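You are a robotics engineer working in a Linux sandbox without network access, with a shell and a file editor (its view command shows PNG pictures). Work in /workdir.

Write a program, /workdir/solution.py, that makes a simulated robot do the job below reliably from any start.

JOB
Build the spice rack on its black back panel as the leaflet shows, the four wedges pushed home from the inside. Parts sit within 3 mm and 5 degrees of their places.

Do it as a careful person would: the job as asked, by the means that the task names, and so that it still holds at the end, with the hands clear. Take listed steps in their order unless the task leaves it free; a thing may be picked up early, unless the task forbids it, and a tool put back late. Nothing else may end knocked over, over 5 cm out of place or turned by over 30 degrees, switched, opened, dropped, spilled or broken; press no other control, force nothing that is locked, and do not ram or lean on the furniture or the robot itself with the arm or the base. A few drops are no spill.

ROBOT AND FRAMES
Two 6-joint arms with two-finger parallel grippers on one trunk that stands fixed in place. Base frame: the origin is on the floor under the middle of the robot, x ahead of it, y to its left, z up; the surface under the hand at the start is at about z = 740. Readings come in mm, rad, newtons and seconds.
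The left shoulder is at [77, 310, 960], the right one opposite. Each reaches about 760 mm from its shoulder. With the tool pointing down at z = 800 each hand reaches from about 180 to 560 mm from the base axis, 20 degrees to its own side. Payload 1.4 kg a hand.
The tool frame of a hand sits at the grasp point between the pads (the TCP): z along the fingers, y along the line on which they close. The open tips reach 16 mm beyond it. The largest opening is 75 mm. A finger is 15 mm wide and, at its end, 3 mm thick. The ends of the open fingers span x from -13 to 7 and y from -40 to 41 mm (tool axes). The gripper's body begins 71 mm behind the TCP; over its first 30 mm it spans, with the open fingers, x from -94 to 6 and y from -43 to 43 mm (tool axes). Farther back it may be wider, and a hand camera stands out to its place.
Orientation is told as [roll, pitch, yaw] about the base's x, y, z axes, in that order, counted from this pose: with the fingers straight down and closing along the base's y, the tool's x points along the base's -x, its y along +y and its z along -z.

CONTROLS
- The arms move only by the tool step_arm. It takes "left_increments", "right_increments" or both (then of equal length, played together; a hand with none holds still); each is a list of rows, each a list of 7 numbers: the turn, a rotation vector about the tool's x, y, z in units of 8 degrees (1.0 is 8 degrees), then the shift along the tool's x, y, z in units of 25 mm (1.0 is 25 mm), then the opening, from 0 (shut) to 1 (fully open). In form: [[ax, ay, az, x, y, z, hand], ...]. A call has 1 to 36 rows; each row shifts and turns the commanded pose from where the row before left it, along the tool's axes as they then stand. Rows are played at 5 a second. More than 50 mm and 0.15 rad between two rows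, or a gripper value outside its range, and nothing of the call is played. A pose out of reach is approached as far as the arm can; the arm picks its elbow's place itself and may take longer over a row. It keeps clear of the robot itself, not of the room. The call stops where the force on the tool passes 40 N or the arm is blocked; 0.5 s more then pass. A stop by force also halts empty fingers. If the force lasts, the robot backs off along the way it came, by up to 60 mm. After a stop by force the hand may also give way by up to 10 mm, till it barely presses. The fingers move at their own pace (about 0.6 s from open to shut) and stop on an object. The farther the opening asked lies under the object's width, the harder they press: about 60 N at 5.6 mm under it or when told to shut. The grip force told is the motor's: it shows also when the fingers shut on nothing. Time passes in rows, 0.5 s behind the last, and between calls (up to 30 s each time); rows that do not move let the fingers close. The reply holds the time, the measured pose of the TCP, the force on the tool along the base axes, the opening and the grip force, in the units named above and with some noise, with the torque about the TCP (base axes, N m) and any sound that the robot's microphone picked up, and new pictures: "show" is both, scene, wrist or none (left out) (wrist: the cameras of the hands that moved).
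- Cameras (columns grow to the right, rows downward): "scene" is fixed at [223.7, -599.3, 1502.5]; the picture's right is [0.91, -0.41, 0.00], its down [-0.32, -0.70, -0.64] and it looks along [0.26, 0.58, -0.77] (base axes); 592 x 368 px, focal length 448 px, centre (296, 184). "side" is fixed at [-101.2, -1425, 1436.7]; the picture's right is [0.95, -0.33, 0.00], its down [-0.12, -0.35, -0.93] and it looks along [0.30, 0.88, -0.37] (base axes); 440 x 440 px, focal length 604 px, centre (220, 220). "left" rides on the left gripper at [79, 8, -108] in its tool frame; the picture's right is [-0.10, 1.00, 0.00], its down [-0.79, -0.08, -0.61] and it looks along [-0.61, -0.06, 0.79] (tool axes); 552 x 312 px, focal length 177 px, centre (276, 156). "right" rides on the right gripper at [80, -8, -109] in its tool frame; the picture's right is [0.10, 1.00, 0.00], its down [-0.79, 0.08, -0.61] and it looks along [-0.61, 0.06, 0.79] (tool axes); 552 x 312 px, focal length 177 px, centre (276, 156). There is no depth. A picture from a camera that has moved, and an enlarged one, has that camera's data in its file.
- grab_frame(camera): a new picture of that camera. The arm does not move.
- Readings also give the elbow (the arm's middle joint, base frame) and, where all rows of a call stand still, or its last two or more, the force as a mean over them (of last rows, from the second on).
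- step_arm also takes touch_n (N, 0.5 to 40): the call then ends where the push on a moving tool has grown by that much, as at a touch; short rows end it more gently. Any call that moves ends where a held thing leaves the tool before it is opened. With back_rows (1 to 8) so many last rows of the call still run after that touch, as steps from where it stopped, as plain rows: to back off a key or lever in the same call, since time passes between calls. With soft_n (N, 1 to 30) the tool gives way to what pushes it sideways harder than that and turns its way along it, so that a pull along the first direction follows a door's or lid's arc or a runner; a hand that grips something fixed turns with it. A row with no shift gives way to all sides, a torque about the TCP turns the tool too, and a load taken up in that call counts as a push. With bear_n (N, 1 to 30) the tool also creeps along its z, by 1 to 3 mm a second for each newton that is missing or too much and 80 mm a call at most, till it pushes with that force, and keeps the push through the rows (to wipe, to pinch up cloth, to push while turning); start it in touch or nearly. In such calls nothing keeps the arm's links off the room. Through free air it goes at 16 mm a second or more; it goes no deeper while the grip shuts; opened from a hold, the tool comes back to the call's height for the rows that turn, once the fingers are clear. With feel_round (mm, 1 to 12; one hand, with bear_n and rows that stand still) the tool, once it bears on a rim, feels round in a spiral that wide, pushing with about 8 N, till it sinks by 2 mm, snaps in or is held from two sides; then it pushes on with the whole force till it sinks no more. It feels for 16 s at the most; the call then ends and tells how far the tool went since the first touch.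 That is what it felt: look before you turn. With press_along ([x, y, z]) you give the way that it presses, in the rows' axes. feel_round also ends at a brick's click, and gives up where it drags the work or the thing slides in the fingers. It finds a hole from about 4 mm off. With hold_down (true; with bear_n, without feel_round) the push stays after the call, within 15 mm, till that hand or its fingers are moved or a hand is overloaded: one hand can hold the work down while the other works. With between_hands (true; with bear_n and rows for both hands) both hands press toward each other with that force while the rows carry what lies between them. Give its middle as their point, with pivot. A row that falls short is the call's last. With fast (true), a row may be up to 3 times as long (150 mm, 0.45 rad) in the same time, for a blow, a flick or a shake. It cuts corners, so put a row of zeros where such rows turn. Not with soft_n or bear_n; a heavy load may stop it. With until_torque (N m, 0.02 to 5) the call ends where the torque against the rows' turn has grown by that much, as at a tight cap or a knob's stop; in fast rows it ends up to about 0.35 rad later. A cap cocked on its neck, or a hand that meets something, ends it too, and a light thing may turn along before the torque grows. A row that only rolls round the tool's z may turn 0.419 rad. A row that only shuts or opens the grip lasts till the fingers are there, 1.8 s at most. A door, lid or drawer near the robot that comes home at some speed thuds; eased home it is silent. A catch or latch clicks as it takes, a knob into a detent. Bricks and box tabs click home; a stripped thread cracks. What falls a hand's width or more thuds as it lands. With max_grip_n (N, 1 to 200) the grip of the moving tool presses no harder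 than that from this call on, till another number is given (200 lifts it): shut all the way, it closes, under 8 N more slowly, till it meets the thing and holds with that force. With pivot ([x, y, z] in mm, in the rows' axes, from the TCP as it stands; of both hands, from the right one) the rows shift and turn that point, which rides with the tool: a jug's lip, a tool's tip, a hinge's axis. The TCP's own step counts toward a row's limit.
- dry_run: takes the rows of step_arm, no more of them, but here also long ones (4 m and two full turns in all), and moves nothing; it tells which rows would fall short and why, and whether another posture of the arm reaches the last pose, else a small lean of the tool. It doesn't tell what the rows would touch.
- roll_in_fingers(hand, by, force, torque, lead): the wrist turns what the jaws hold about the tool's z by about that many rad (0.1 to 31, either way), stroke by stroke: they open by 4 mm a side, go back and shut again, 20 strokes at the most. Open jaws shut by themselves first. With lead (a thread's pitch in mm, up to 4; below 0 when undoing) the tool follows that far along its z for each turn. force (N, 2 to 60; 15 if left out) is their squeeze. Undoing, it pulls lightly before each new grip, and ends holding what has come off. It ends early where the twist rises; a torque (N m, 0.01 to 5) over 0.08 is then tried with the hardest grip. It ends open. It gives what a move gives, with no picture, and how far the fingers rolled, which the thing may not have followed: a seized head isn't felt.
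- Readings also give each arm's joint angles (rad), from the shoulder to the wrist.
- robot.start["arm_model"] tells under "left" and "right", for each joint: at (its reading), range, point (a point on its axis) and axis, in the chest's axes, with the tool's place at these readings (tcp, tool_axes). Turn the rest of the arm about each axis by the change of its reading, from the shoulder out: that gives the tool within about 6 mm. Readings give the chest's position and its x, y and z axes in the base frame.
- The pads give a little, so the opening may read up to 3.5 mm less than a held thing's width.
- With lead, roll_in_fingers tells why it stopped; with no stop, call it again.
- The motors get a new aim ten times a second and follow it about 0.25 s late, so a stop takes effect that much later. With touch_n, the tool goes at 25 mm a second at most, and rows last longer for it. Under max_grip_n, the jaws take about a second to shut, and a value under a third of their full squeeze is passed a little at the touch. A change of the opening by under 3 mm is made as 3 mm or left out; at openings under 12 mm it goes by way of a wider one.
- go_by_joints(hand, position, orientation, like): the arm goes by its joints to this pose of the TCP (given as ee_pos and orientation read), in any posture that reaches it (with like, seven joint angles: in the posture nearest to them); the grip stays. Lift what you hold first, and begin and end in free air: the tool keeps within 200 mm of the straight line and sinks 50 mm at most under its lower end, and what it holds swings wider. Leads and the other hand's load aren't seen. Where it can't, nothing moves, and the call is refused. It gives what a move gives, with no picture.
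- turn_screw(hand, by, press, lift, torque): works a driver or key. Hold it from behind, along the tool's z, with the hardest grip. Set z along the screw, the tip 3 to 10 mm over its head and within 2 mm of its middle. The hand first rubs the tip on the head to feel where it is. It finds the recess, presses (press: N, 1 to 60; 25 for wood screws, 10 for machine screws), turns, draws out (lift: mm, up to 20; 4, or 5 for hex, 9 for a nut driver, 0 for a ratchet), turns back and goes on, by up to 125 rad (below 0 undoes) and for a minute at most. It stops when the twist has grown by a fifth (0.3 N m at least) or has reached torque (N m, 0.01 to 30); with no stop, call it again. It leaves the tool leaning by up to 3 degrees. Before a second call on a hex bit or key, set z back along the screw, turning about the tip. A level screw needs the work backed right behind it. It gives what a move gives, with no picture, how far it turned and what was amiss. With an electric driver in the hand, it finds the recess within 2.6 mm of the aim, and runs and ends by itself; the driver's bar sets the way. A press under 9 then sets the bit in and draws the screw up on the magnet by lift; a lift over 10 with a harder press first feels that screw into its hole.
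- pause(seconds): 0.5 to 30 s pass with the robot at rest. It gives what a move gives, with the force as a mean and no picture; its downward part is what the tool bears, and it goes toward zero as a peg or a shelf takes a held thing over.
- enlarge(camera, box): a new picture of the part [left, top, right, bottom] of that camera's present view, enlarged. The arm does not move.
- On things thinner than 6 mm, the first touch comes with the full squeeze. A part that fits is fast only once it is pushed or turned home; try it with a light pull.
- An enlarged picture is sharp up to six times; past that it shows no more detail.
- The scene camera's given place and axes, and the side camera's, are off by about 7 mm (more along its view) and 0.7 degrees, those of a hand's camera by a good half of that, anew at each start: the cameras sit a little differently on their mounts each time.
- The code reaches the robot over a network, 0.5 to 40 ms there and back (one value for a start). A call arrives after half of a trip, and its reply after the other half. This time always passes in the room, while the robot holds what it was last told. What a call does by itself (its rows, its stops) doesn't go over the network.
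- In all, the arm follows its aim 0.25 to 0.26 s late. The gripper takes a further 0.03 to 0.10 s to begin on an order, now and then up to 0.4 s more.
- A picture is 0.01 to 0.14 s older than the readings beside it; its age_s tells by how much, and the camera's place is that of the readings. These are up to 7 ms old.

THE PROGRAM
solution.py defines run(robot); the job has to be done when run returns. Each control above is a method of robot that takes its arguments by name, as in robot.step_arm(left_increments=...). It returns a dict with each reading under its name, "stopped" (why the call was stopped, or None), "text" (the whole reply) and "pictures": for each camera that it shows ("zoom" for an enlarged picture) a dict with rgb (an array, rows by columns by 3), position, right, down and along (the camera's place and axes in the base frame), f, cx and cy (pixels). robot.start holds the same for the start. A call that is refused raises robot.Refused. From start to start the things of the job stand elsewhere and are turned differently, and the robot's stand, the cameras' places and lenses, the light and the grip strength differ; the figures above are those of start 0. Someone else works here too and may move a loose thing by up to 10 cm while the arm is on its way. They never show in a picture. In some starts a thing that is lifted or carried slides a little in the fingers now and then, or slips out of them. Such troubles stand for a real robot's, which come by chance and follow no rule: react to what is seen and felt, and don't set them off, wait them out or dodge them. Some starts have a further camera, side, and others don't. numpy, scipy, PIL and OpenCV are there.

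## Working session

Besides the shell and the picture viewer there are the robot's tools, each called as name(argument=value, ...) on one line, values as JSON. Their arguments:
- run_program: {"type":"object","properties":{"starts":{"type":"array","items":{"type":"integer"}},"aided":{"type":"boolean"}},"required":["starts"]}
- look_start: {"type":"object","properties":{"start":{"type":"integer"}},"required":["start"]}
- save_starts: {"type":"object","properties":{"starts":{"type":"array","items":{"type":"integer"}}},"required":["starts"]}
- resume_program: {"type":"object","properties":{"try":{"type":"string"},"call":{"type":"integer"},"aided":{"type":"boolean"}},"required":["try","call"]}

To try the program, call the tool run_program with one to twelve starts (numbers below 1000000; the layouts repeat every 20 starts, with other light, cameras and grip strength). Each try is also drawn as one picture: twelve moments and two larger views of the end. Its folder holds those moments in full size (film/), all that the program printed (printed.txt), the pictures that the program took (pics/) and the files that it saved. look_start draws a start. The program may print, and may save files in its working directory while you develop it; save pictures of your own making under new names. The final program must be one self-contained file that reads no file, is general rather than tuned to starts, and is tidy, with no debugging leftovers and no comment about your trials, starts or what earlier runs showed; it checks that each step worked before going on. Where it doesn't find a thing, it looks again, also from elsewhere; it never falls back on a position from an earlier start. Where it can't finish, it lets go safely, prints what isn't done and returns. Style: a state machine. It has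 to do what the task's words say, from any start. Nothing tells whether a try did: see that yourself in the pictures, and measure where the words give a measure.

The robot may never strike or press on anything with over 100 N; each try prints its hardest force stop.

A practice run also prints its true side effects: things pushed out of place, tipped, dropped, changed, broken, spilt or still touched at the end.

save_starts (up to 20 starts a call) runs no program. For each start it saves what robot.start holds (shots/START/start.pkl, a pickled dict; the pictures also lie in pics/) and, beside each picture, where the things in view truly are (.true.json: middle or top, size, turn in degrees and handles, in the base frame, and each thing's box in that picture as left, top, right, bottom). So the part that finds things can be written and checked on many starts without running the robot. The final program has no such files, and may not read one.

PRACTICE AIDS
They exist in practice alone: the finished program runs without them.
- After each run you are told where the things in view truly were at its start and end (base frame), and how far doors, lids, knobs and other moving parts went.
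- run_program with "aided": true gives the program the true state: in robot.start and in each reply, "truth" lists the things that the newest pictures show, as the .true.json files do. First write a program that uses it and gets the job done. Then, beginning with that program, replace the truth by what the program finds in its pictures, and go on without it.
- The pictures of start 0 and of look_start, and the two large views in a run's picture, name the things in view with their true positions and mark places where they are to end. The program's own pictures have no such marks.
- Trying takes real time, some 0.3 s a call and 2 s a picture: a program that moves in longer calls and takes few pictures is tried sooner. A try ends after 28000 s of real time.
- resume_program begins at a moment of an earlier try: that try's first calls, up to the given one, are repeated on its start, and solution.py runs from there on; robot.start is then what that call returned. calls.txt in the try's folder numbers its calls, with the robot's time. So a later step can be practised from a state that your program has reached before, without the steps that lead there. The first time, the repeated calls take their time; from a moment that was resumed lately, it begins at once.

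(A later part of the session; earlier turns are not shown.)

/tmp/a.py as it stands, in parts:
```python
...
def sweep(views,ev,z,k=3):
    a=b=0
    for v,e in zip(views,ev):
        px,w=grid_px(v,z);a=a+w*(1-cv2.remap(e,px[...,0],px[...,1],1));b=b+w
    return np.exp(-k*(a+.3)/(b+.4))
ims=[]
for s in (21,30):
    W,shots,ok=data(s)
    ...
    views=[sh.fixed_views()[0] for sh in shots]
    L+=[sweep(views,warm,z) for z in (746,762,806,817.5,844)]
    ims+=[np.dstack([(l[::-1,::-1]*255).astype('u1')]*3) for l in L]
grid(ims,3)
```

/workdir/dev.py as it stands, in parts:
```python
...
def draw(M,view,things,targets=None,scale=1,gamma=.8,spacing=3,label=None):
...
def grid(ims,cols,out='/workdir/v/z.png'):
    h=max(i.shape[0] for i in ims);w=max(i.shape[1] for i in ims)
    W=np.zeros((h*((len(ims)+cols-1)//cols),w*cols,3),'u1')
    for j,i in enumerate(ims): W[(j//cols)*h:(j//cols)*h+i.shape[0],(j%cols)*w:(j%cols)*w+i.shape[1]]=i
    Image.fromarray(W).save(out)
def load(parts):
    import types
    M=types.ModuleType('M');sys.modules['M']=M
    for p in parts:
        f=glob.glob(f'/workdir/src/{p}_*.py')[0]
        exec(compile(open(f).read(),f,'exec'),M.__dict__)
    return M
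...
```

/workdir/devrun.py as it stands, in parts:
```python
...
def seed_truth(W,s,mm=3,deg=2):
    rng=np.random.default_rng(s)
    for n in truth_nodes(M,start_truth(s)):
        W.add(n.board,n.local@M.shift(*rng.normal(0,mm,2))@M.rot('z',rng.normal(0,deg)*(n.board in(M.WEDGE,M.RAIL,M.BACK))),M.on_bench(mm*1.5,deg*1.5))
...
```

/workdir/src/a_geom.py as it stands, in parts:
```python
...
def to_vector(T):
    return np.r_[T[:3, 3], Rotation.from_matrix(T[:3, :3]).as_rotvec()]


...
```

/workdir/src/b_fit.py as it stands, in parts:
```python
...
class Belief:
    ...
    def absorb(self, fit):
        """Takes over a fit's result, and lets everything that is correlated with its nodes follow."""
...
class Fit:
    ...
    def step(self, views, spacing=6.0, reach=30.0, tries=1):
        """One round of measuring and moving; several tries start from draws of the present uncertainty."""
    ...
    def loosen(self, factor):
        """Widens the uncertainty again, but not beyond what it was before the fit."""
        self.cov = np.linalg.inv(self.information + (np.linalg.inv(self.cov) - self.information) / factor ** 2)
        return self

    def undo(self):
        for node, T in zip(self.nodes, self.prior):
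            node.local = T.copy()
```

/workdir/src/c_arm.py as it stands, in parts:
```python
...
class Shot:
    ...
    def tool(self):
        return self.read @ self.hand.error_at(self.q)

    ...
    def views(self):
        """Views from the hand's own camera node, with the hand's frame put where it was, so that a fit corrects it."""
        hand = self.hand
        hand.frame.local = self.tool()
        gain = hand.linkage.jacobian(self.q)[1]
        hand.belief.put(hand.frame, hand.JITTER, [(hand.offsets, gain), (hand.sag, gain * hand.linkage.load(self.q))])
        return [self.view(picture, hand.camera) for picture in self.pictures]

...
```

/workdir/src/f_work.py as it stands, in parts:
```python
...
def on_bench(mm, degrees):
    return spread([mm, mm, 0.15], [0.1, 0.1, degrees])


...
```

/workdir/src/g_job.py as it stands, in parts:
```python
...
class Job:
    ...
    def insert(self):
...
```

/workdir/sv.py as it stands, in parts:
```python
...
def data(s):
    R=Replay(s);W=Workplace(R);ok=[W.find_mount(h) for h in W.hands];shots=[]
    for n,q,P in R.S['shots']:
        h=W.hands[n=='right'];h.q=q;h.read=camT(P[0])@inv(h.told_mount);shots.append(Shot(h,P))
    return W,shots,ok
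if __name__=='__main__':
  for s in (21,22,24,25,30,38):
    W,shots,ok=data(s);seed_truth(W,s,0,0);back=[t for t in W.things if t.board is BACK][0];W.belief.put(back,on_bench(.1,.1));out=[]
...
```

View /workdir/v/z.png

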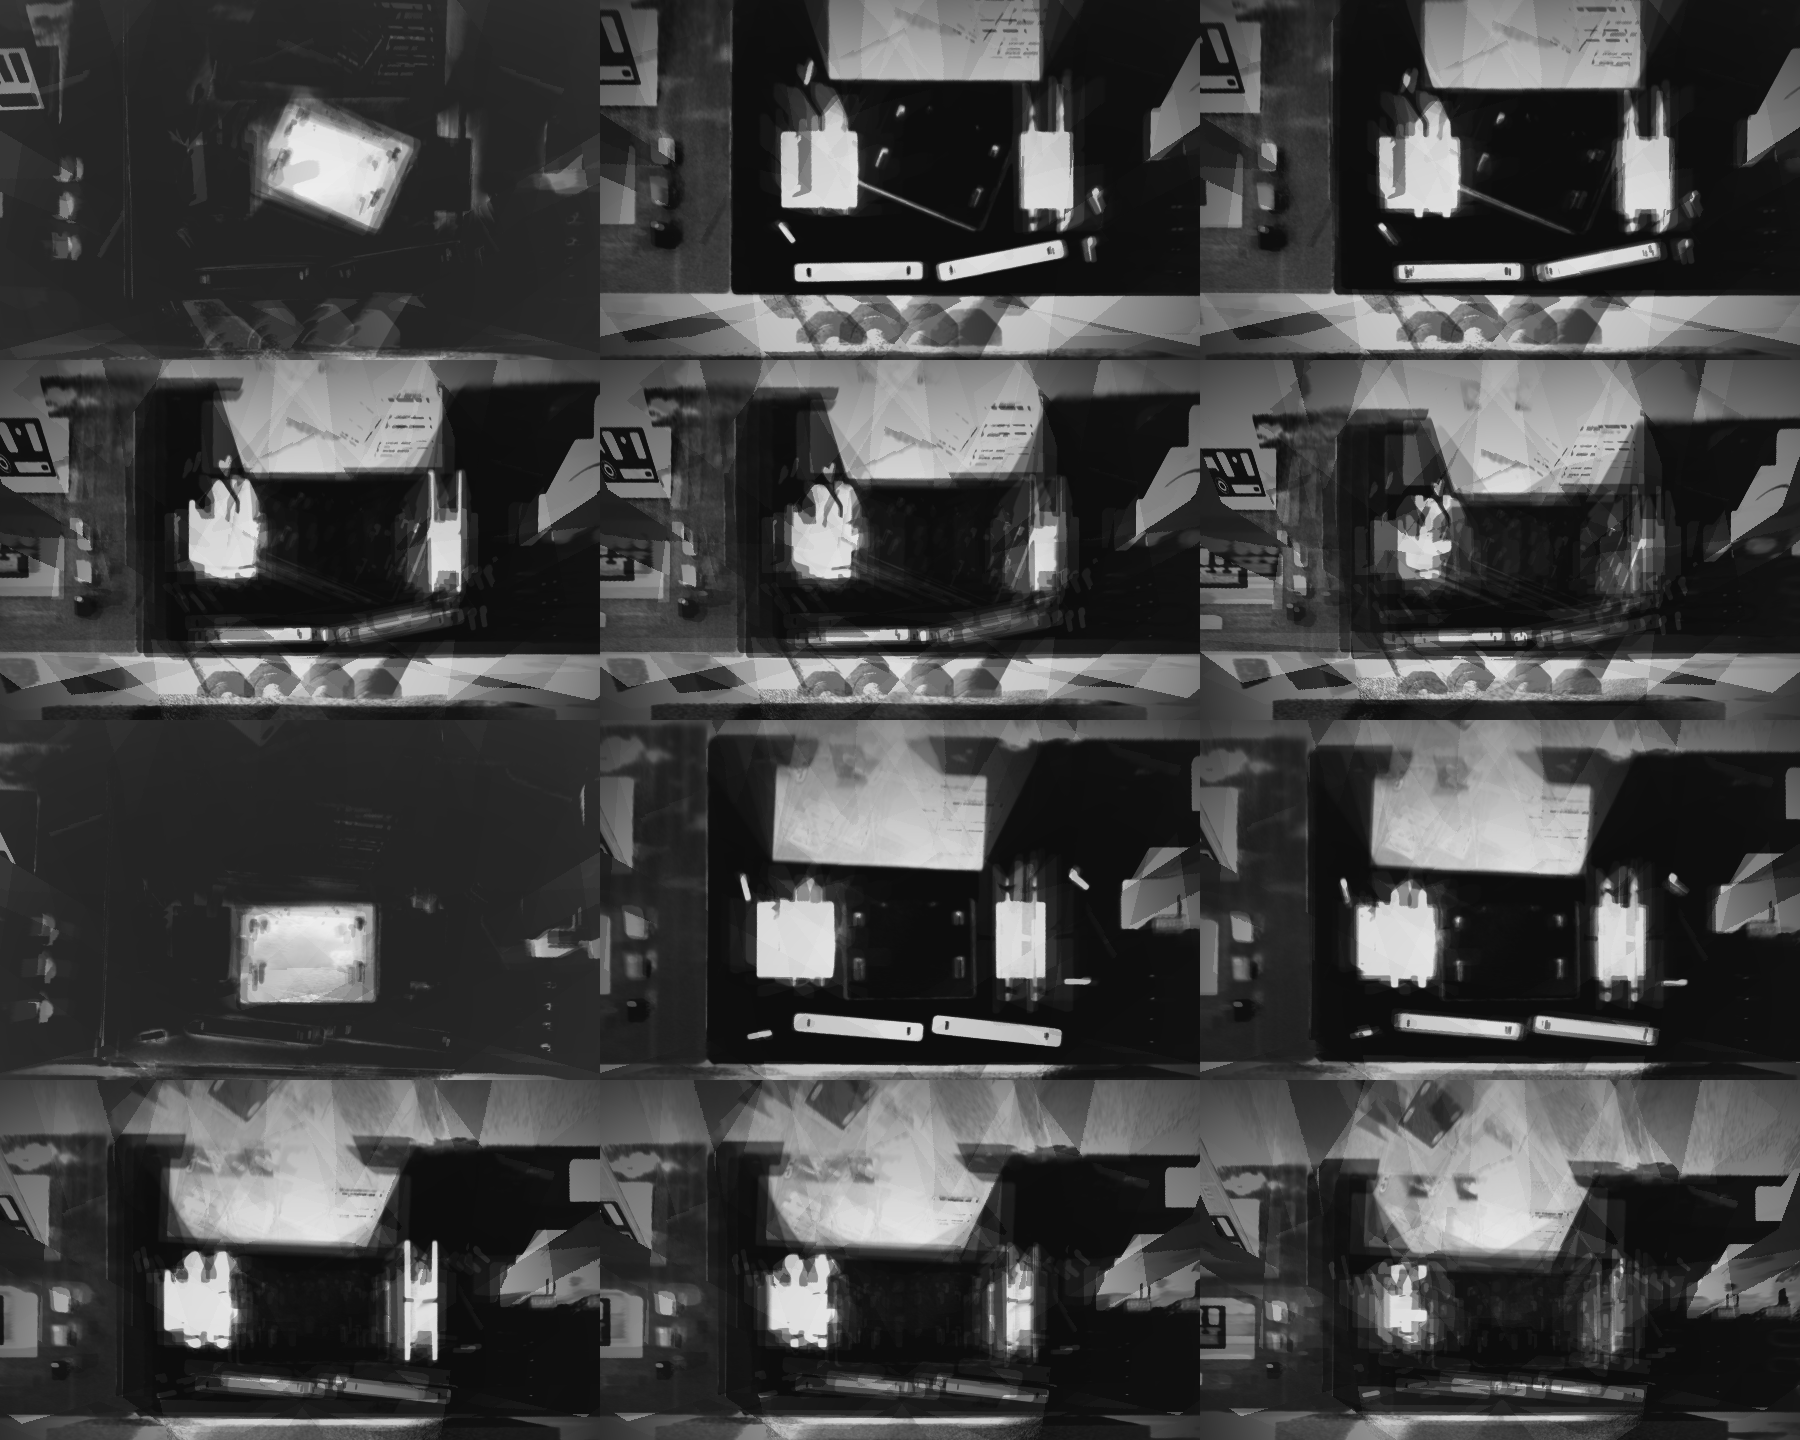

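```bash
cd /workdir && python3 - <<'E'
s=open('/tmp/a.py').read()
s=s.replace("for s in (21,30):","for s in (21,22,24,25,30,38):")
i=s.index("    L+=[sweep");j=s.index("grid(ims,3)")
s=s[:i]+'''    pale=[(np.clip((t[...,1]-.15)/.25,0,1)*np.clip((t[...,0]-.0)/.4,0,1)*np.clip((1.1-t[...,1])/.25,0,1)).astype('f4') for t in T]
    L=[sweep(views,pale,z,2) for z in (806,817.5,844)]
    ims+=[np.dstack([(l[::-1,::-1][80:280]*255).astype('u1')]*3) for l in L]
'''+s[j:]
open('/tmp/a.py','w').write(s)
E
time python3 /tmp/a.py
```

```text
[ 4.58 -0.49  0.05]
[ 4.63 -0.55  0.05]
[ 4.51 -0.35  0.02]
[ 4.68 -0.41  0.03]
[ 4.53 -0.35  0.04]
[ 4.52 -0.33  0.05]
[ 4.65 -0.32  0.02]
[ 4.62 -0.37  0.03]
[ 4.63 -0.24  0.01]
[ 4.49 -0.29  0.01]
[ 4.59 -0.19  0.03]
[ 4.65 -0.27  0.04]
real	0m12.088s
user	0m11.311s
sys	0m1.242s
```

View /workdir/v/z.png

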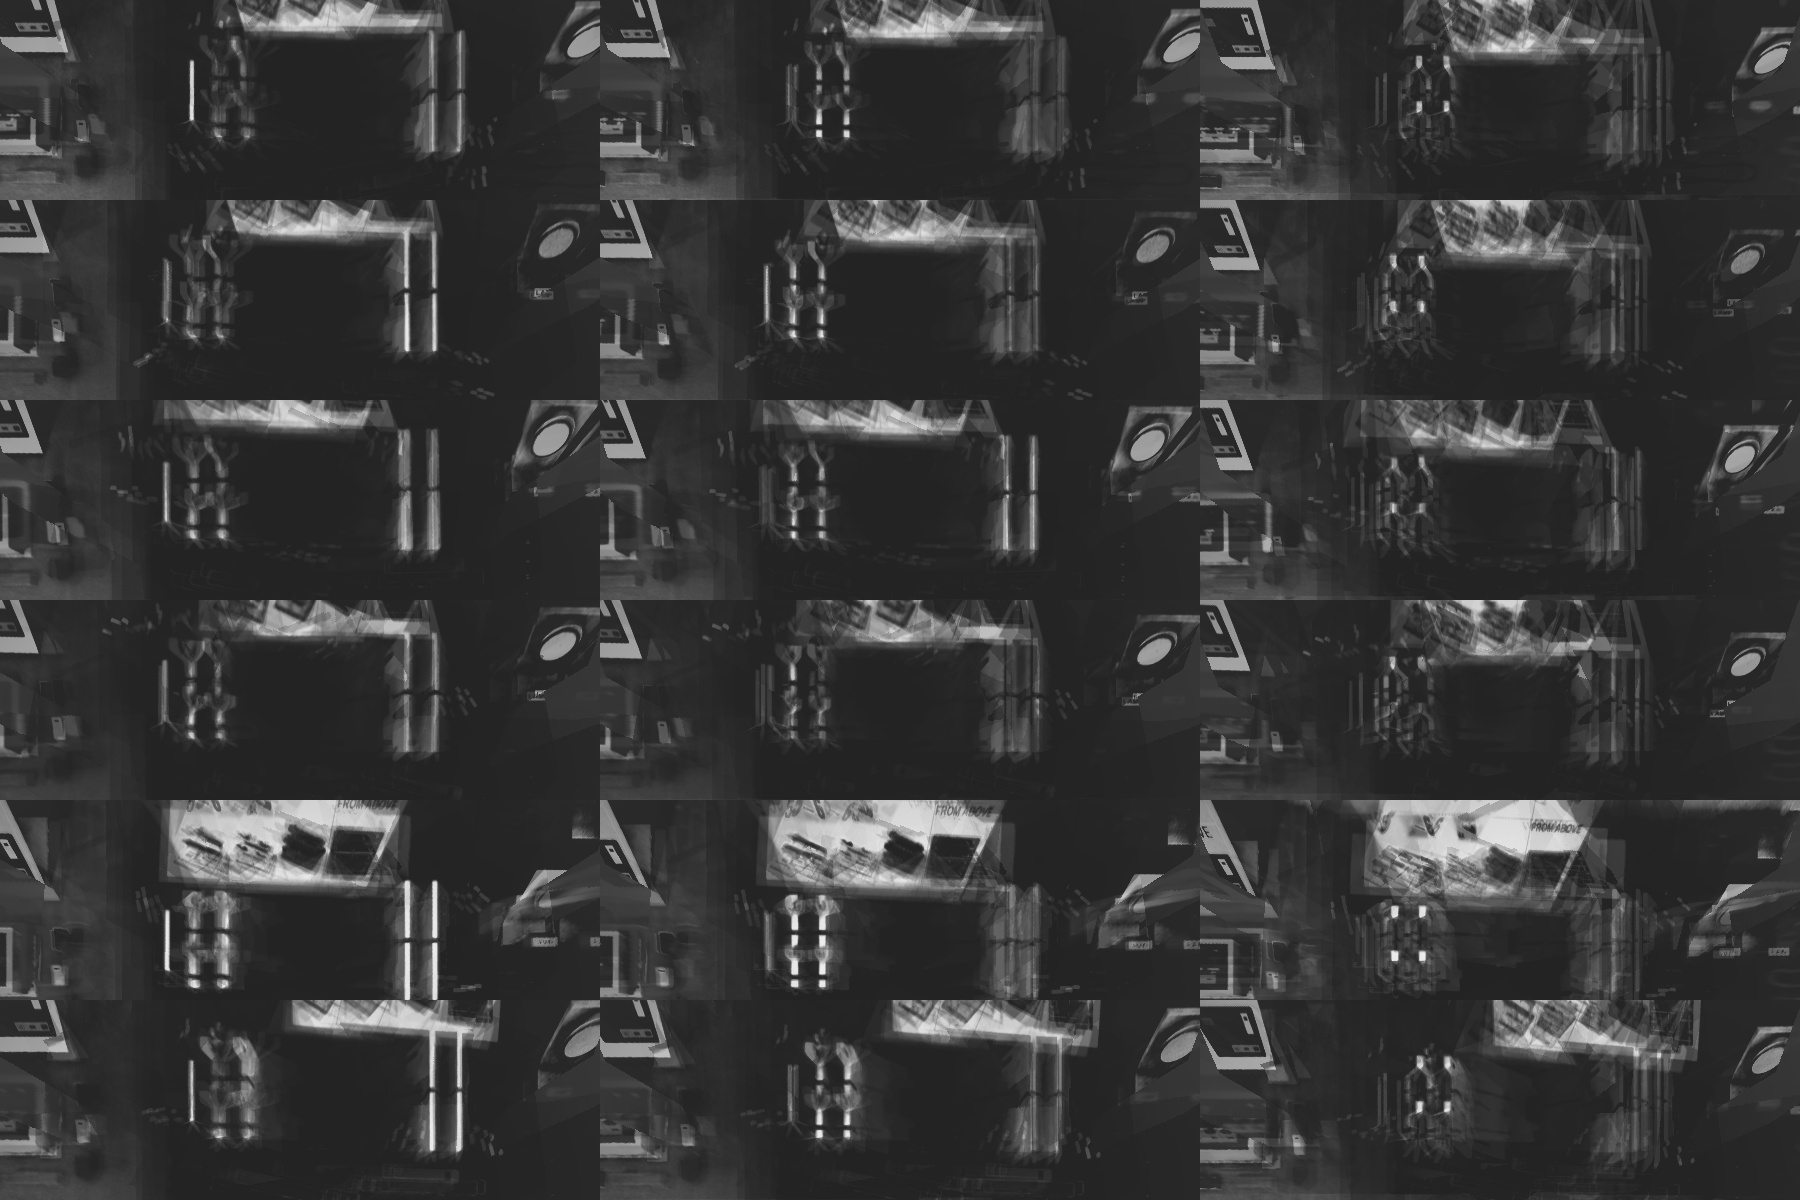

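```bash
cd /workdir && ls runs/022_start24 runs/022_start24/pics | head -30; cat > /tmp/b.py <<'E'
import sys;sys.path.insert(0,'/workdir')
from sv import *
s=24
W,shots,ok=data(s)
seed_truth(W,s,0,0);back=[t for t in W.things if t.board is BACK][0];W.belief.put(back,on_bench(.1,.1))
ims=[]
for k in (7,8,11,13,10,9,12):
    v=shots[k].views()[:1];fit=Fit(W.belief,[back],W.things,v);fit.step(v[:1],8,40,200).loosen(8).step(v[:1],6,10).loosen(2).step(v,8,6)
    ims.append(draw(M,v[0],W.things,label='%d %.2f/%d'%(k,fit.found[back],fit.count[back])))
    W.belief.absorb(fit) if fit.found[back]>.45 and fit.count[back]>30 else fit.undo()
    h=W.hands[1];print(np.degrees(h.offsets.value),np.degrees(h.sag.value),to_vector(inv(h.told_mount)@h.camera.local))
grid(ims,3)
E
python3 /tmp/b.py
```

```text
runs/022_start24:
S.pkl
calls.txt
film
film.png
pics
printed.txt
solution.py

runs/022_start24/pics:
000_left.json
000_left.png
000_right.json
000_right.png
000_scene.json
000_scene.png
000_side.json
000_side.png
001_left.json
001_left.png
002_zoom.json
002_zoom.png
003_right.json
003_right.png
004_zoom.json
004_zoom.png
009_left.json
009_left.png
010_zoom.json
010_zoom.png
[ 2.34 -2.06 -0.37 -3.14  0.18  0.84] [ 0.    0.02  0.19  0.2   0.7  -0.  ] [ 3.54 -0.98 -3.4  -0.    0.    0.  ]
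[ 1.54 -3.54  1.58 -4.33  0.17 -0.44] [ 0.    0.02  0.23  0.22  0.62 -0.  ] [ 3.47 -0.71 -3.56 -0.    0.    0.  ]
[ 1.73 -4.16  2.5  -5.16  0.3  -0.24] [ 0.    0.06  0.26  0.26  0.63 -0.  ] [ 3.45 -1.29 -3.61 -0.    0.    0.  ]
[ 1.49 -4.39  2.02 -5.    0.04 -0.55] [ 0.    0.09  0.29  0.42  0.61 -0.  ] [ 3.32 -1.44 -3.69 -0.    0.    0.  ]
[ 1.27 -5.24  3.03 -5.8   0.02 -0.85] [ 0.    0.11  0.31  0.43  0.79 -0.  ] [ 2.98 -1.55 -3.69 -0.01  0.    0.01]
[ 1.27 -5.24  3.03 -5.8   0.02 -0.85] [ 0.    0.11  0.31  0.43  0.79 -0.  ] [ 2.98 -1.55 -3.69 -0.01  0.    0.01]
[ 1.22 -5.58  2.61 -5.49  0.07 -1.02] [0.   0.17 0.29 0.34 0.62 0.  ] [ 2.81 -1.4  -3.78 -0.    0.01  0.01]
```

View /workdir/v/z.png

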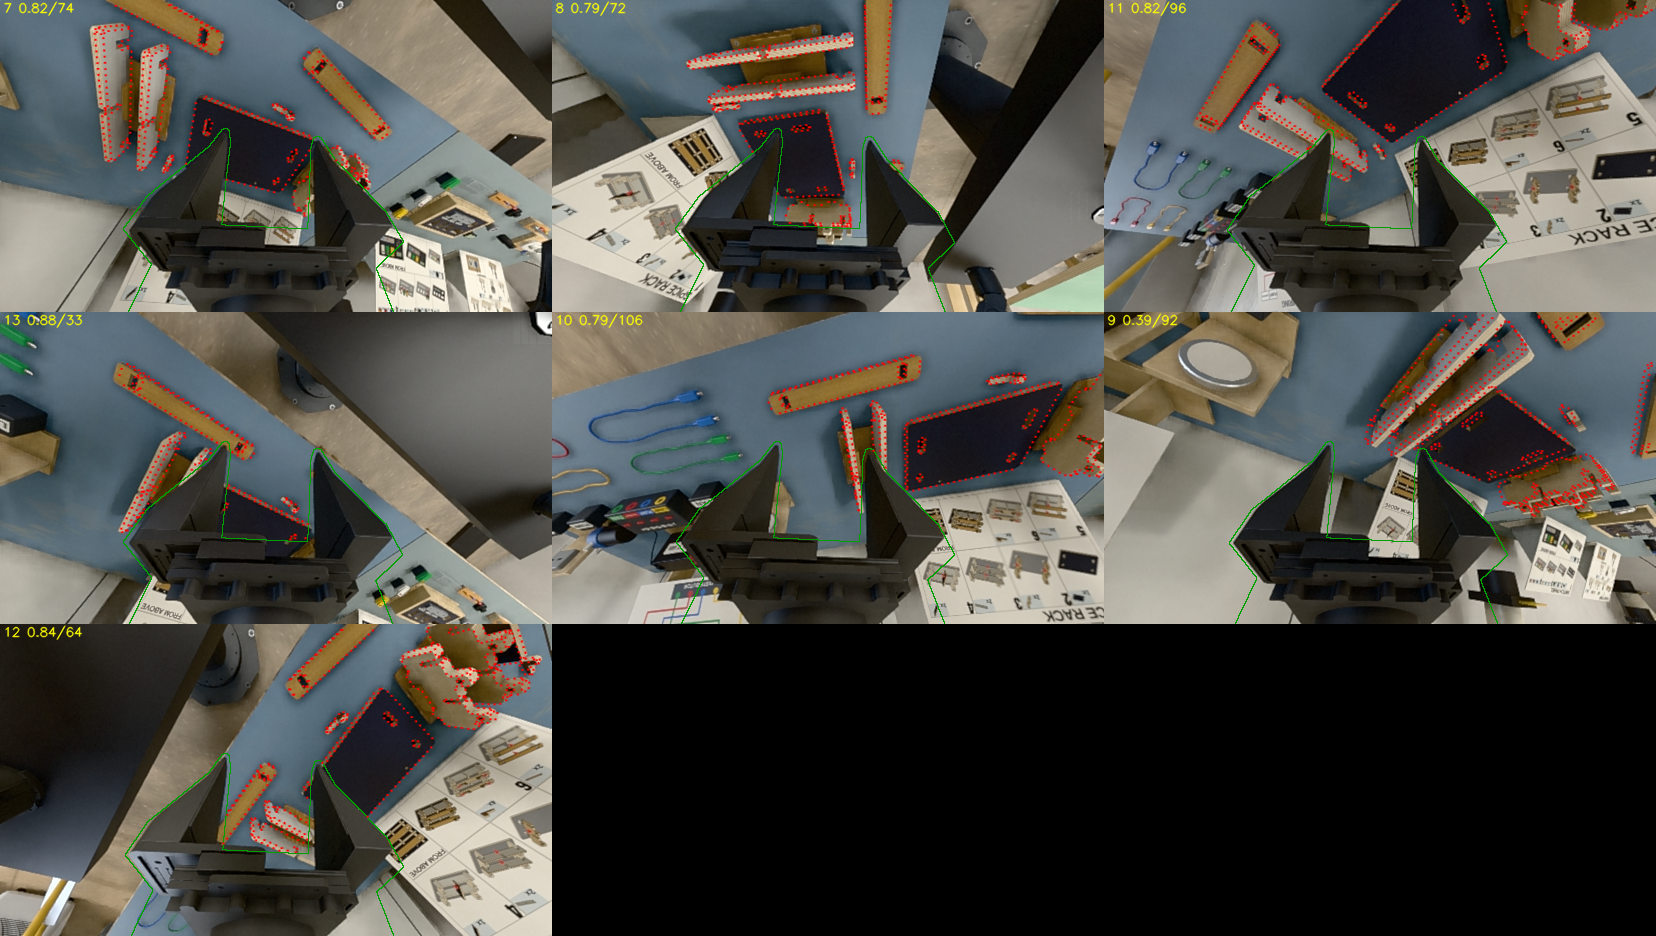

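save_starts(starts=[21,22,24,25,30,38])

```text
shots/21: start.pkl, pics/000_scene.true.json, pics/000_right.true.json, pics/000_left.true.json, pics/000_side.true.json
shots/22: start.pkl, pics/000_scene.true.json, pics/000_right.true.json, pics/000_left.true.json, pics/000_side.true.json
shots/24: start.pkl, pics/000_scene.true.json, pics/000_right.true.json, pics/000_left.true.json, pics/000_side.true.json
shots/25: start.pkl, pics/000_scene.true.json, pics/000_right.true.json, pics/000_left.true.json, pics/000_side.true.json
shots/30: start.pkl, pics/000_scene.true.json, pics/000_right.true.json, pics/000_left.true.json, pics/000_side.true.json
shots/38: start.pkl, pics/000_scene.true.json, pics/000_right.true.json, pics/000_left.true.json, pics/000_side.true.json
```

```bash
cd /workdir && cat > /tmp/b.py <<'E'
import sys;sys.path.insert(0,'/workdir')
from sv import *
for s in (21,22,24,25,30,38):
  W,shots,ok=data(s)
  seed_truth(W,s,0,0)
  parts=list(W.things)
  for h,ks in zip(W.hands,((0,1,4,6,3,2,5),(7,8,11,13,10,9,12))):
    out=[]
    for k in ks:
      v=shots[k].views()[:1];fit=Fit(W.belief,parts,W.things,v);fit.step(v[:1],8,40,200).loosen(8).step(v[:1],6,10).loosen(2).step(v,8,6)
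      f=sum(fit.found[t]*fit.count[t] for t in parts)/sum(fit.count.values())
      W.belief.absorb(fit)
      d=to_vector(inv(shots[k].tool())@h.frame.local)
      out.append('%.2f %.1f/%.2f'%(f,np.linalg.norm(d[:3]),np.degrees(np.linalg.norm(d[3:]))))
    print(s,h.name,np.degrees(h.offsets.value),np.degrees(h.sag.value),to_vector(inv(h.told_mount)@h.camera.local)*[1,1,1,57,57,57],'\n   ',*out,sep='  ')
E
python3 /tmp/b.py
```

```text
21  left  [ 0.22 -1.72  0.48 -2.1  -0.47 -1.47]  [0.   0.06 0.22 0.37 0.68 0.  ]  [-2.23 -0.51  4.38 -0.22  0.2   0.34]  
     0.69 0.4/0.10  0.67 0.7/0.09  0.61 1.1/0.17  0.76 1.1/0.18  0.77 1.9/0.24  0.60 1.6/0.17  0.77 1.3/0.18
21  right  [ 0.04  2.17 -2.79  2.29  0.65 -2.06]  [ 0.   -0.03  0.14  0.26  0.52  0.  ]  [-2.86 -1.98  1.51 -0.52 -0.3  -0.2 ]  
     0.73 0.7/0.12  0.61 0.8/0.41  0.75 1.5/0.29  0.75 1.7/0.37  0.68 5.0/0.54  0.62 3.6/0.49  0.73 1.9/0.19
22  left  [-0.28 -4.13  2.54 -4.61 -1.45  3.23]  [ 0.    0.13  0.24  0.39  0.7  -0.  ]  [ 5.06  0.78 -2.51 -0.77  0.27  0.08]  
     0.69 1.7/0.43  0.61 1.7/0.20  0.61 3.4/0.21  0.77 1.9/0.33  0.71 4.9/0.34  0.68 4.6/0.31  0.73 2.0/0.15
22  right  [ 0.84  0.39 -1.36  0.35  1.89 -0.77]  [0.   0.01 0.18 0.32 0.61 0.  ]  [ -1.41   0.04 -11.06   0.26  -0.25  -0.11]  
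     0.72 0.2/0.06  0.64 0.6/0.12  0.76 1.2/0.24  0.80 0.9/0.35  0.73 1.9/0.49  0.57 1.0/0.18  0.72 0.8/0.13
24  left  [-0.79  1.67 -2.36  1.94 -1.76 -4.49]  [ 0.   -0.02  0.14  0.24  0.52 -0.  ]  [ 3.51 -1.78 -0.87 -0.05  0.38  0.05]  
     0.67 0.7/0.20  0.66 1.3/0.29  0.61 0.9/0.09  0.76 1.7/0.24  0.74 3.2/0.54  0.71 3.7/0.38  0.72 1.1/0.23
24  right  [ 1.7  -5.82  2.98 -6.26  0.38 -0.21]  [ 0.    0.19  0.32  0.51  0.47 -0.  ]  [ 2.74 -2.03 -4.02 -0.24  0.33  0.41]  
     0.78 2.0/0.36  0.72 2.5/0.20  0.78 3.8/0.22  0.66 3.8/0.54  0.73 7.7/0.26  0.27 1.5/0.47  0.75 4.2/0.36
25  left  [-1.27  3.4  -3.81  4.82 -0.79  0.56]  [ 0.   -0.04  0.05 -0.02  0.66 -0.  ]  [-1.15  1.16 -3.99  0.03 -0.19 -0.17]  
     0.66 1.2/0.24  0.60 2.1/0.28  0.60 1.8/0.07  0.76 3.1/0.56  0.70 5.2/0.41  0.66 5.9/0.50  0.76 2.9/0.30
25  right  [-0.78  3.21 -3.54  3.79 -1.03 -1.16]  [ 0.   -0.04  0.09  0.2   0.67  0.  ]  [ 2.33  2.84  6.07  0.07 -0.08 -0.24]  
     0.74 1.1/0.23  0.65 1.6/0.17  0.78 1.4/0.23  0.79 2.2/0.57  0.73 5.0/0.41  0.62 4.7/0.42  0.77 2.7/0.22
30  left  [-0.47 -1.12  0.08 -1.02 -1.23  1.31]  [0.   0.04 0.19 0.31 0.95 0.  ]  [ 2.02  0.86 -7.65 -0.6   0.07  0.02]  
     0.65 0.3/0.10  0.52 0.5/0.14  0.62 1.1/0.27  0.70 1.0/0.21  0.58 2.3/0.16  0.67 1.8/0.05  0.62 0.5/0.24
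30  right  [ 0.37 -0.51 -0.54 -0.53  0.6  -1.11]  [0.   0.04 0.18 0.31 0.76 0.  ]  [-1.25 -4.37  2.64 -0.22 -0.18  0.02]  
     0.68 0.1/0.03  0.63 0.4/0.16  0.77 0.5/0.18  0.78 0.7/0.33  0.76 0.8/0.34  0.53 1.4/0.06  0.73 0.6/0.08
38  left  [ 0.13 -1.36  0.07 -1.4   0.43  1.32]  [0.   0.05 0.21 0.34 0.74 0.  ]  [-5.38  0.97 -1.22 -0.15 -0.24 -0.3 ]  
     0.65 0.4/0.09  0.61 0.4/0.12  0.60 1.0/0.17  0.74 0.8/0.34  0.71 1.1/0.11  0.70 1.2/0.12  0.74 1.2/0.22
38  right  [-0.87 -0.63 -0.37 -0.39 -2.38 -1.33]  [0.   0.03 0.16 0.17 0.72 0.  ]  [ 0.06 -1.32 -1.58 -0.17  0.03  0.05]  
     0.71 0.2/0.07  0.66 0.6/0.10  0.73 0.7/0.22  0.74 0.7/0.47  0.72 1.5/0.52  0.66 1.7/0.27  0.72 1.0/0.12
```

```bash
cd /workdir && cat > /tmp/c.py <<'E'
import sys;sys.path.insert(0,'/workdir')
from dev import *
for s in (1,21,2,22,4,24,5,25,10,30):
    th={}
    for f in sorted(glob.glob(f'/workdir/shots/{s}/pics/*.true.json')):
        for t in json.load(open(f))['things']: th[(t['name'],tuple(t['centre']))]=t
    st=pickle.load(open(f'shots/{s}/start.pkl','rb'))
    print(s,[(t['centre'],t['yaw']) for t in th.values() if t['name'] in('spice rack back','black divider')],st['chest position'],st['chest axes'][0],st['arm_model']['left']['point'][0],st['arm_model']['right']['point'][0])
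E
python3 /tmp/c.py; cat kcal2.py | head -60
```

```text
1 [([518.0, -74.0, 746.0], -112.0), ([500.0, 215.0, 776.0], 0.0)] [0.0, -0.0, 960.1] [1.0, -0.0002, 0.0] [60.0, 300.0, -40.9] [60.0, -300.0, -40.9]
21 [([518.0, -74.0, 746.0], -112.0), ([500.0, 215.0, 776.0], 0.0)] [-0.0, 0.1, 960.0] [1.0, -0.0002, 0.0] [60.0, 300.0, -40.9] [60.0, -300.0, -40.9]
2 [([530.0, -10.0, 746.0], 93.0), ([500.0, 265.0, 776.0], 0.0)] [-0.1, -0.1, 960.3] [1.0, -0.0002, 0.0] [60.0, 300.0, -40.9] [60.0, -300.0, -40.9]
22 [([530.0, -10.0, 746.0], 93.0), ([500.0, 265.0, 776.0], 0.0)] [0.1, -0.3, 960.0] [1.0, -0.0002, 0.0] [60.0, 300.0, -40.9] [60.0, -300.0, -40.9]
4 [([526.0, -18.0, 746.0], -86.0), ([500.0, 265.0, 776.0], 0.0)] [0.1, -0.1, 960.0] [1.0, -0.0002, 0.0] [60.0, 300.0, -40.9] [60.0, -300.0, -40.9]
24 [([526.0, -18.0, 746.0], -86.0), ([500.0, 265.0, 776.0], 0.0)] [0.0, -0.1, 960.0] [1.0, -0.0002, 0.0] [60.0, 300.0, -40.9] [60.0, -300.0, -40.9]
5 [([491.0, -22.0, 746.0], 96.0), ([500.0, 265.0, 776.0], 0.0)] [-0.0, -0.0, 960.0] [1.0, -0.0002, 0.0] [60.0, 300.0, -40.9] [60.0, -300.0, -40.9]
25 [([491.0, -22.0, 746.0], 96.0), ([500.0, 265.0, 776.0], 0.0)] [0.0, -0.0, 960.1] [1.0, -0.0002, 0.0] [60.0, 300.0, -40.9] [60.0, -300.0, -40.9]
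10 [([382.0, -19.0, 746.0], -89.0), ([400.0, 265.0, 776.0], 0.0)] [-0.1, 0.0, 960.0] [1.0, -0.0002, 0.0] [60.0, 300.0, -40.9] [60.0, -300.0, -40.9]
30 [([382.0, -19.0, 746.0], -89.0), ([400.0, 265.0, 776.0], 0.0)] [-0.1, 0.2, 960.0] [1.0, -0.0002, 0.0] [60.0, 300.0, -40.9] [60.0, -300.0, -40.9]
from dev import *
from kin import Kin,J as JI
M=load('ab');globals().update(M.__dict__)
from scipy.optimize import least_squares
out=pickle.load(open('kcal.pkl','rb'))
for (s,h),D in out.items():
    K=Kin(pickle.load(open(f'shots/{s}/start.pkl','rb'))['arm_model'][h])
    P=[d for d in D if d[0]=='pose' and d[5]>.55]
    print('==',s,h,len(P),'found',np.array([d[5] for d in D if d[0]=='pose']).round(1))
    E=np.array([np.r_[d[3][:3,3]-d[2][:3,3],np.degrees(turn_of(d[3][:3,:3]@d[2][:3,:3].T))] for d in P]);print('raw mean',E.mean(0),'sd',E.std(0))
    def torque(q):
        t,R,Pt,A=K.fk(q);pts=[((Pt[1]+Pt[2])/2,1.4,1),((Pt[2]+Pt[3])/2,1.,2),(Pt[3],.45,3),(Pt[4],.4,4),((Pt[5]+t)/2-R[:,0]*20-R[:,2]*20,.9,5)]
        return np.array([sum(np.cross(c-Pt[j],[0,0,-9.81*m])@A[j] for c,m,k in pts if k>=j)/1000 for j in range(6)])
    for mode in (0,1,2):
        def res(x,raw=False):
            r=[]
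            for d in P:
                q=d[1];dq=x[6:12]+(x[12:18]*torque(q) if mode else 0)
                a=pose(*K.fk(q)[:2][::1]);b=pose(*K.fk(q+dq)[:2]);T=b@inv(a)@d[2]@from_vector(x[:6])
                if mode==2: T=from_vector(x[18:24])@T
                r.append(np.r_[T[:3,3]-d[3][:3,3],np.degrees(turn_of(T[:3,:3]@d[3][:3,:3].T))])
            r=np.array(r)
            if raw: return r
            return np.r_[(r/[1,1,1,.3,.3,.3]).ravel(),x/np.r_[[5,5,10,.008,.008,.008],[.04]*6,[.02]*6,[3,3,3,.005,.005,.005]]]
        x=least_squares(res,np.zeros(24),loss='soft_l1',x_scale=np.r_[[5,5,10,.008,.008,.008],[.04]*12,[3,3,3,.005,.005,.005]]).x
        print(mode,'rms',res(x,True).std(0),'mount',x[:3],np.degrees(x[3:6]),'off',np.degrees(x[6:12]),'flex',np.degrees(x[12:18]))
    Fi=[d for d in D if d[0].startswith('fine')]
    E=np.array([np.r_[d[3][:3,3]-d[2][:3,3],np.degrees(turn_of(d[3][:3,:3]@d[2][:3,:3].T))] for d in Fi]);print('fine sd',E.std(0), 'step sd',np.diff(E,axis=0).std(0))
    if h=='left' and s==12:
        for d,e in zip(Fi,E): print(d[6][:3,3]-Fi[0][6][:3,3],e-E.mean(0))
```

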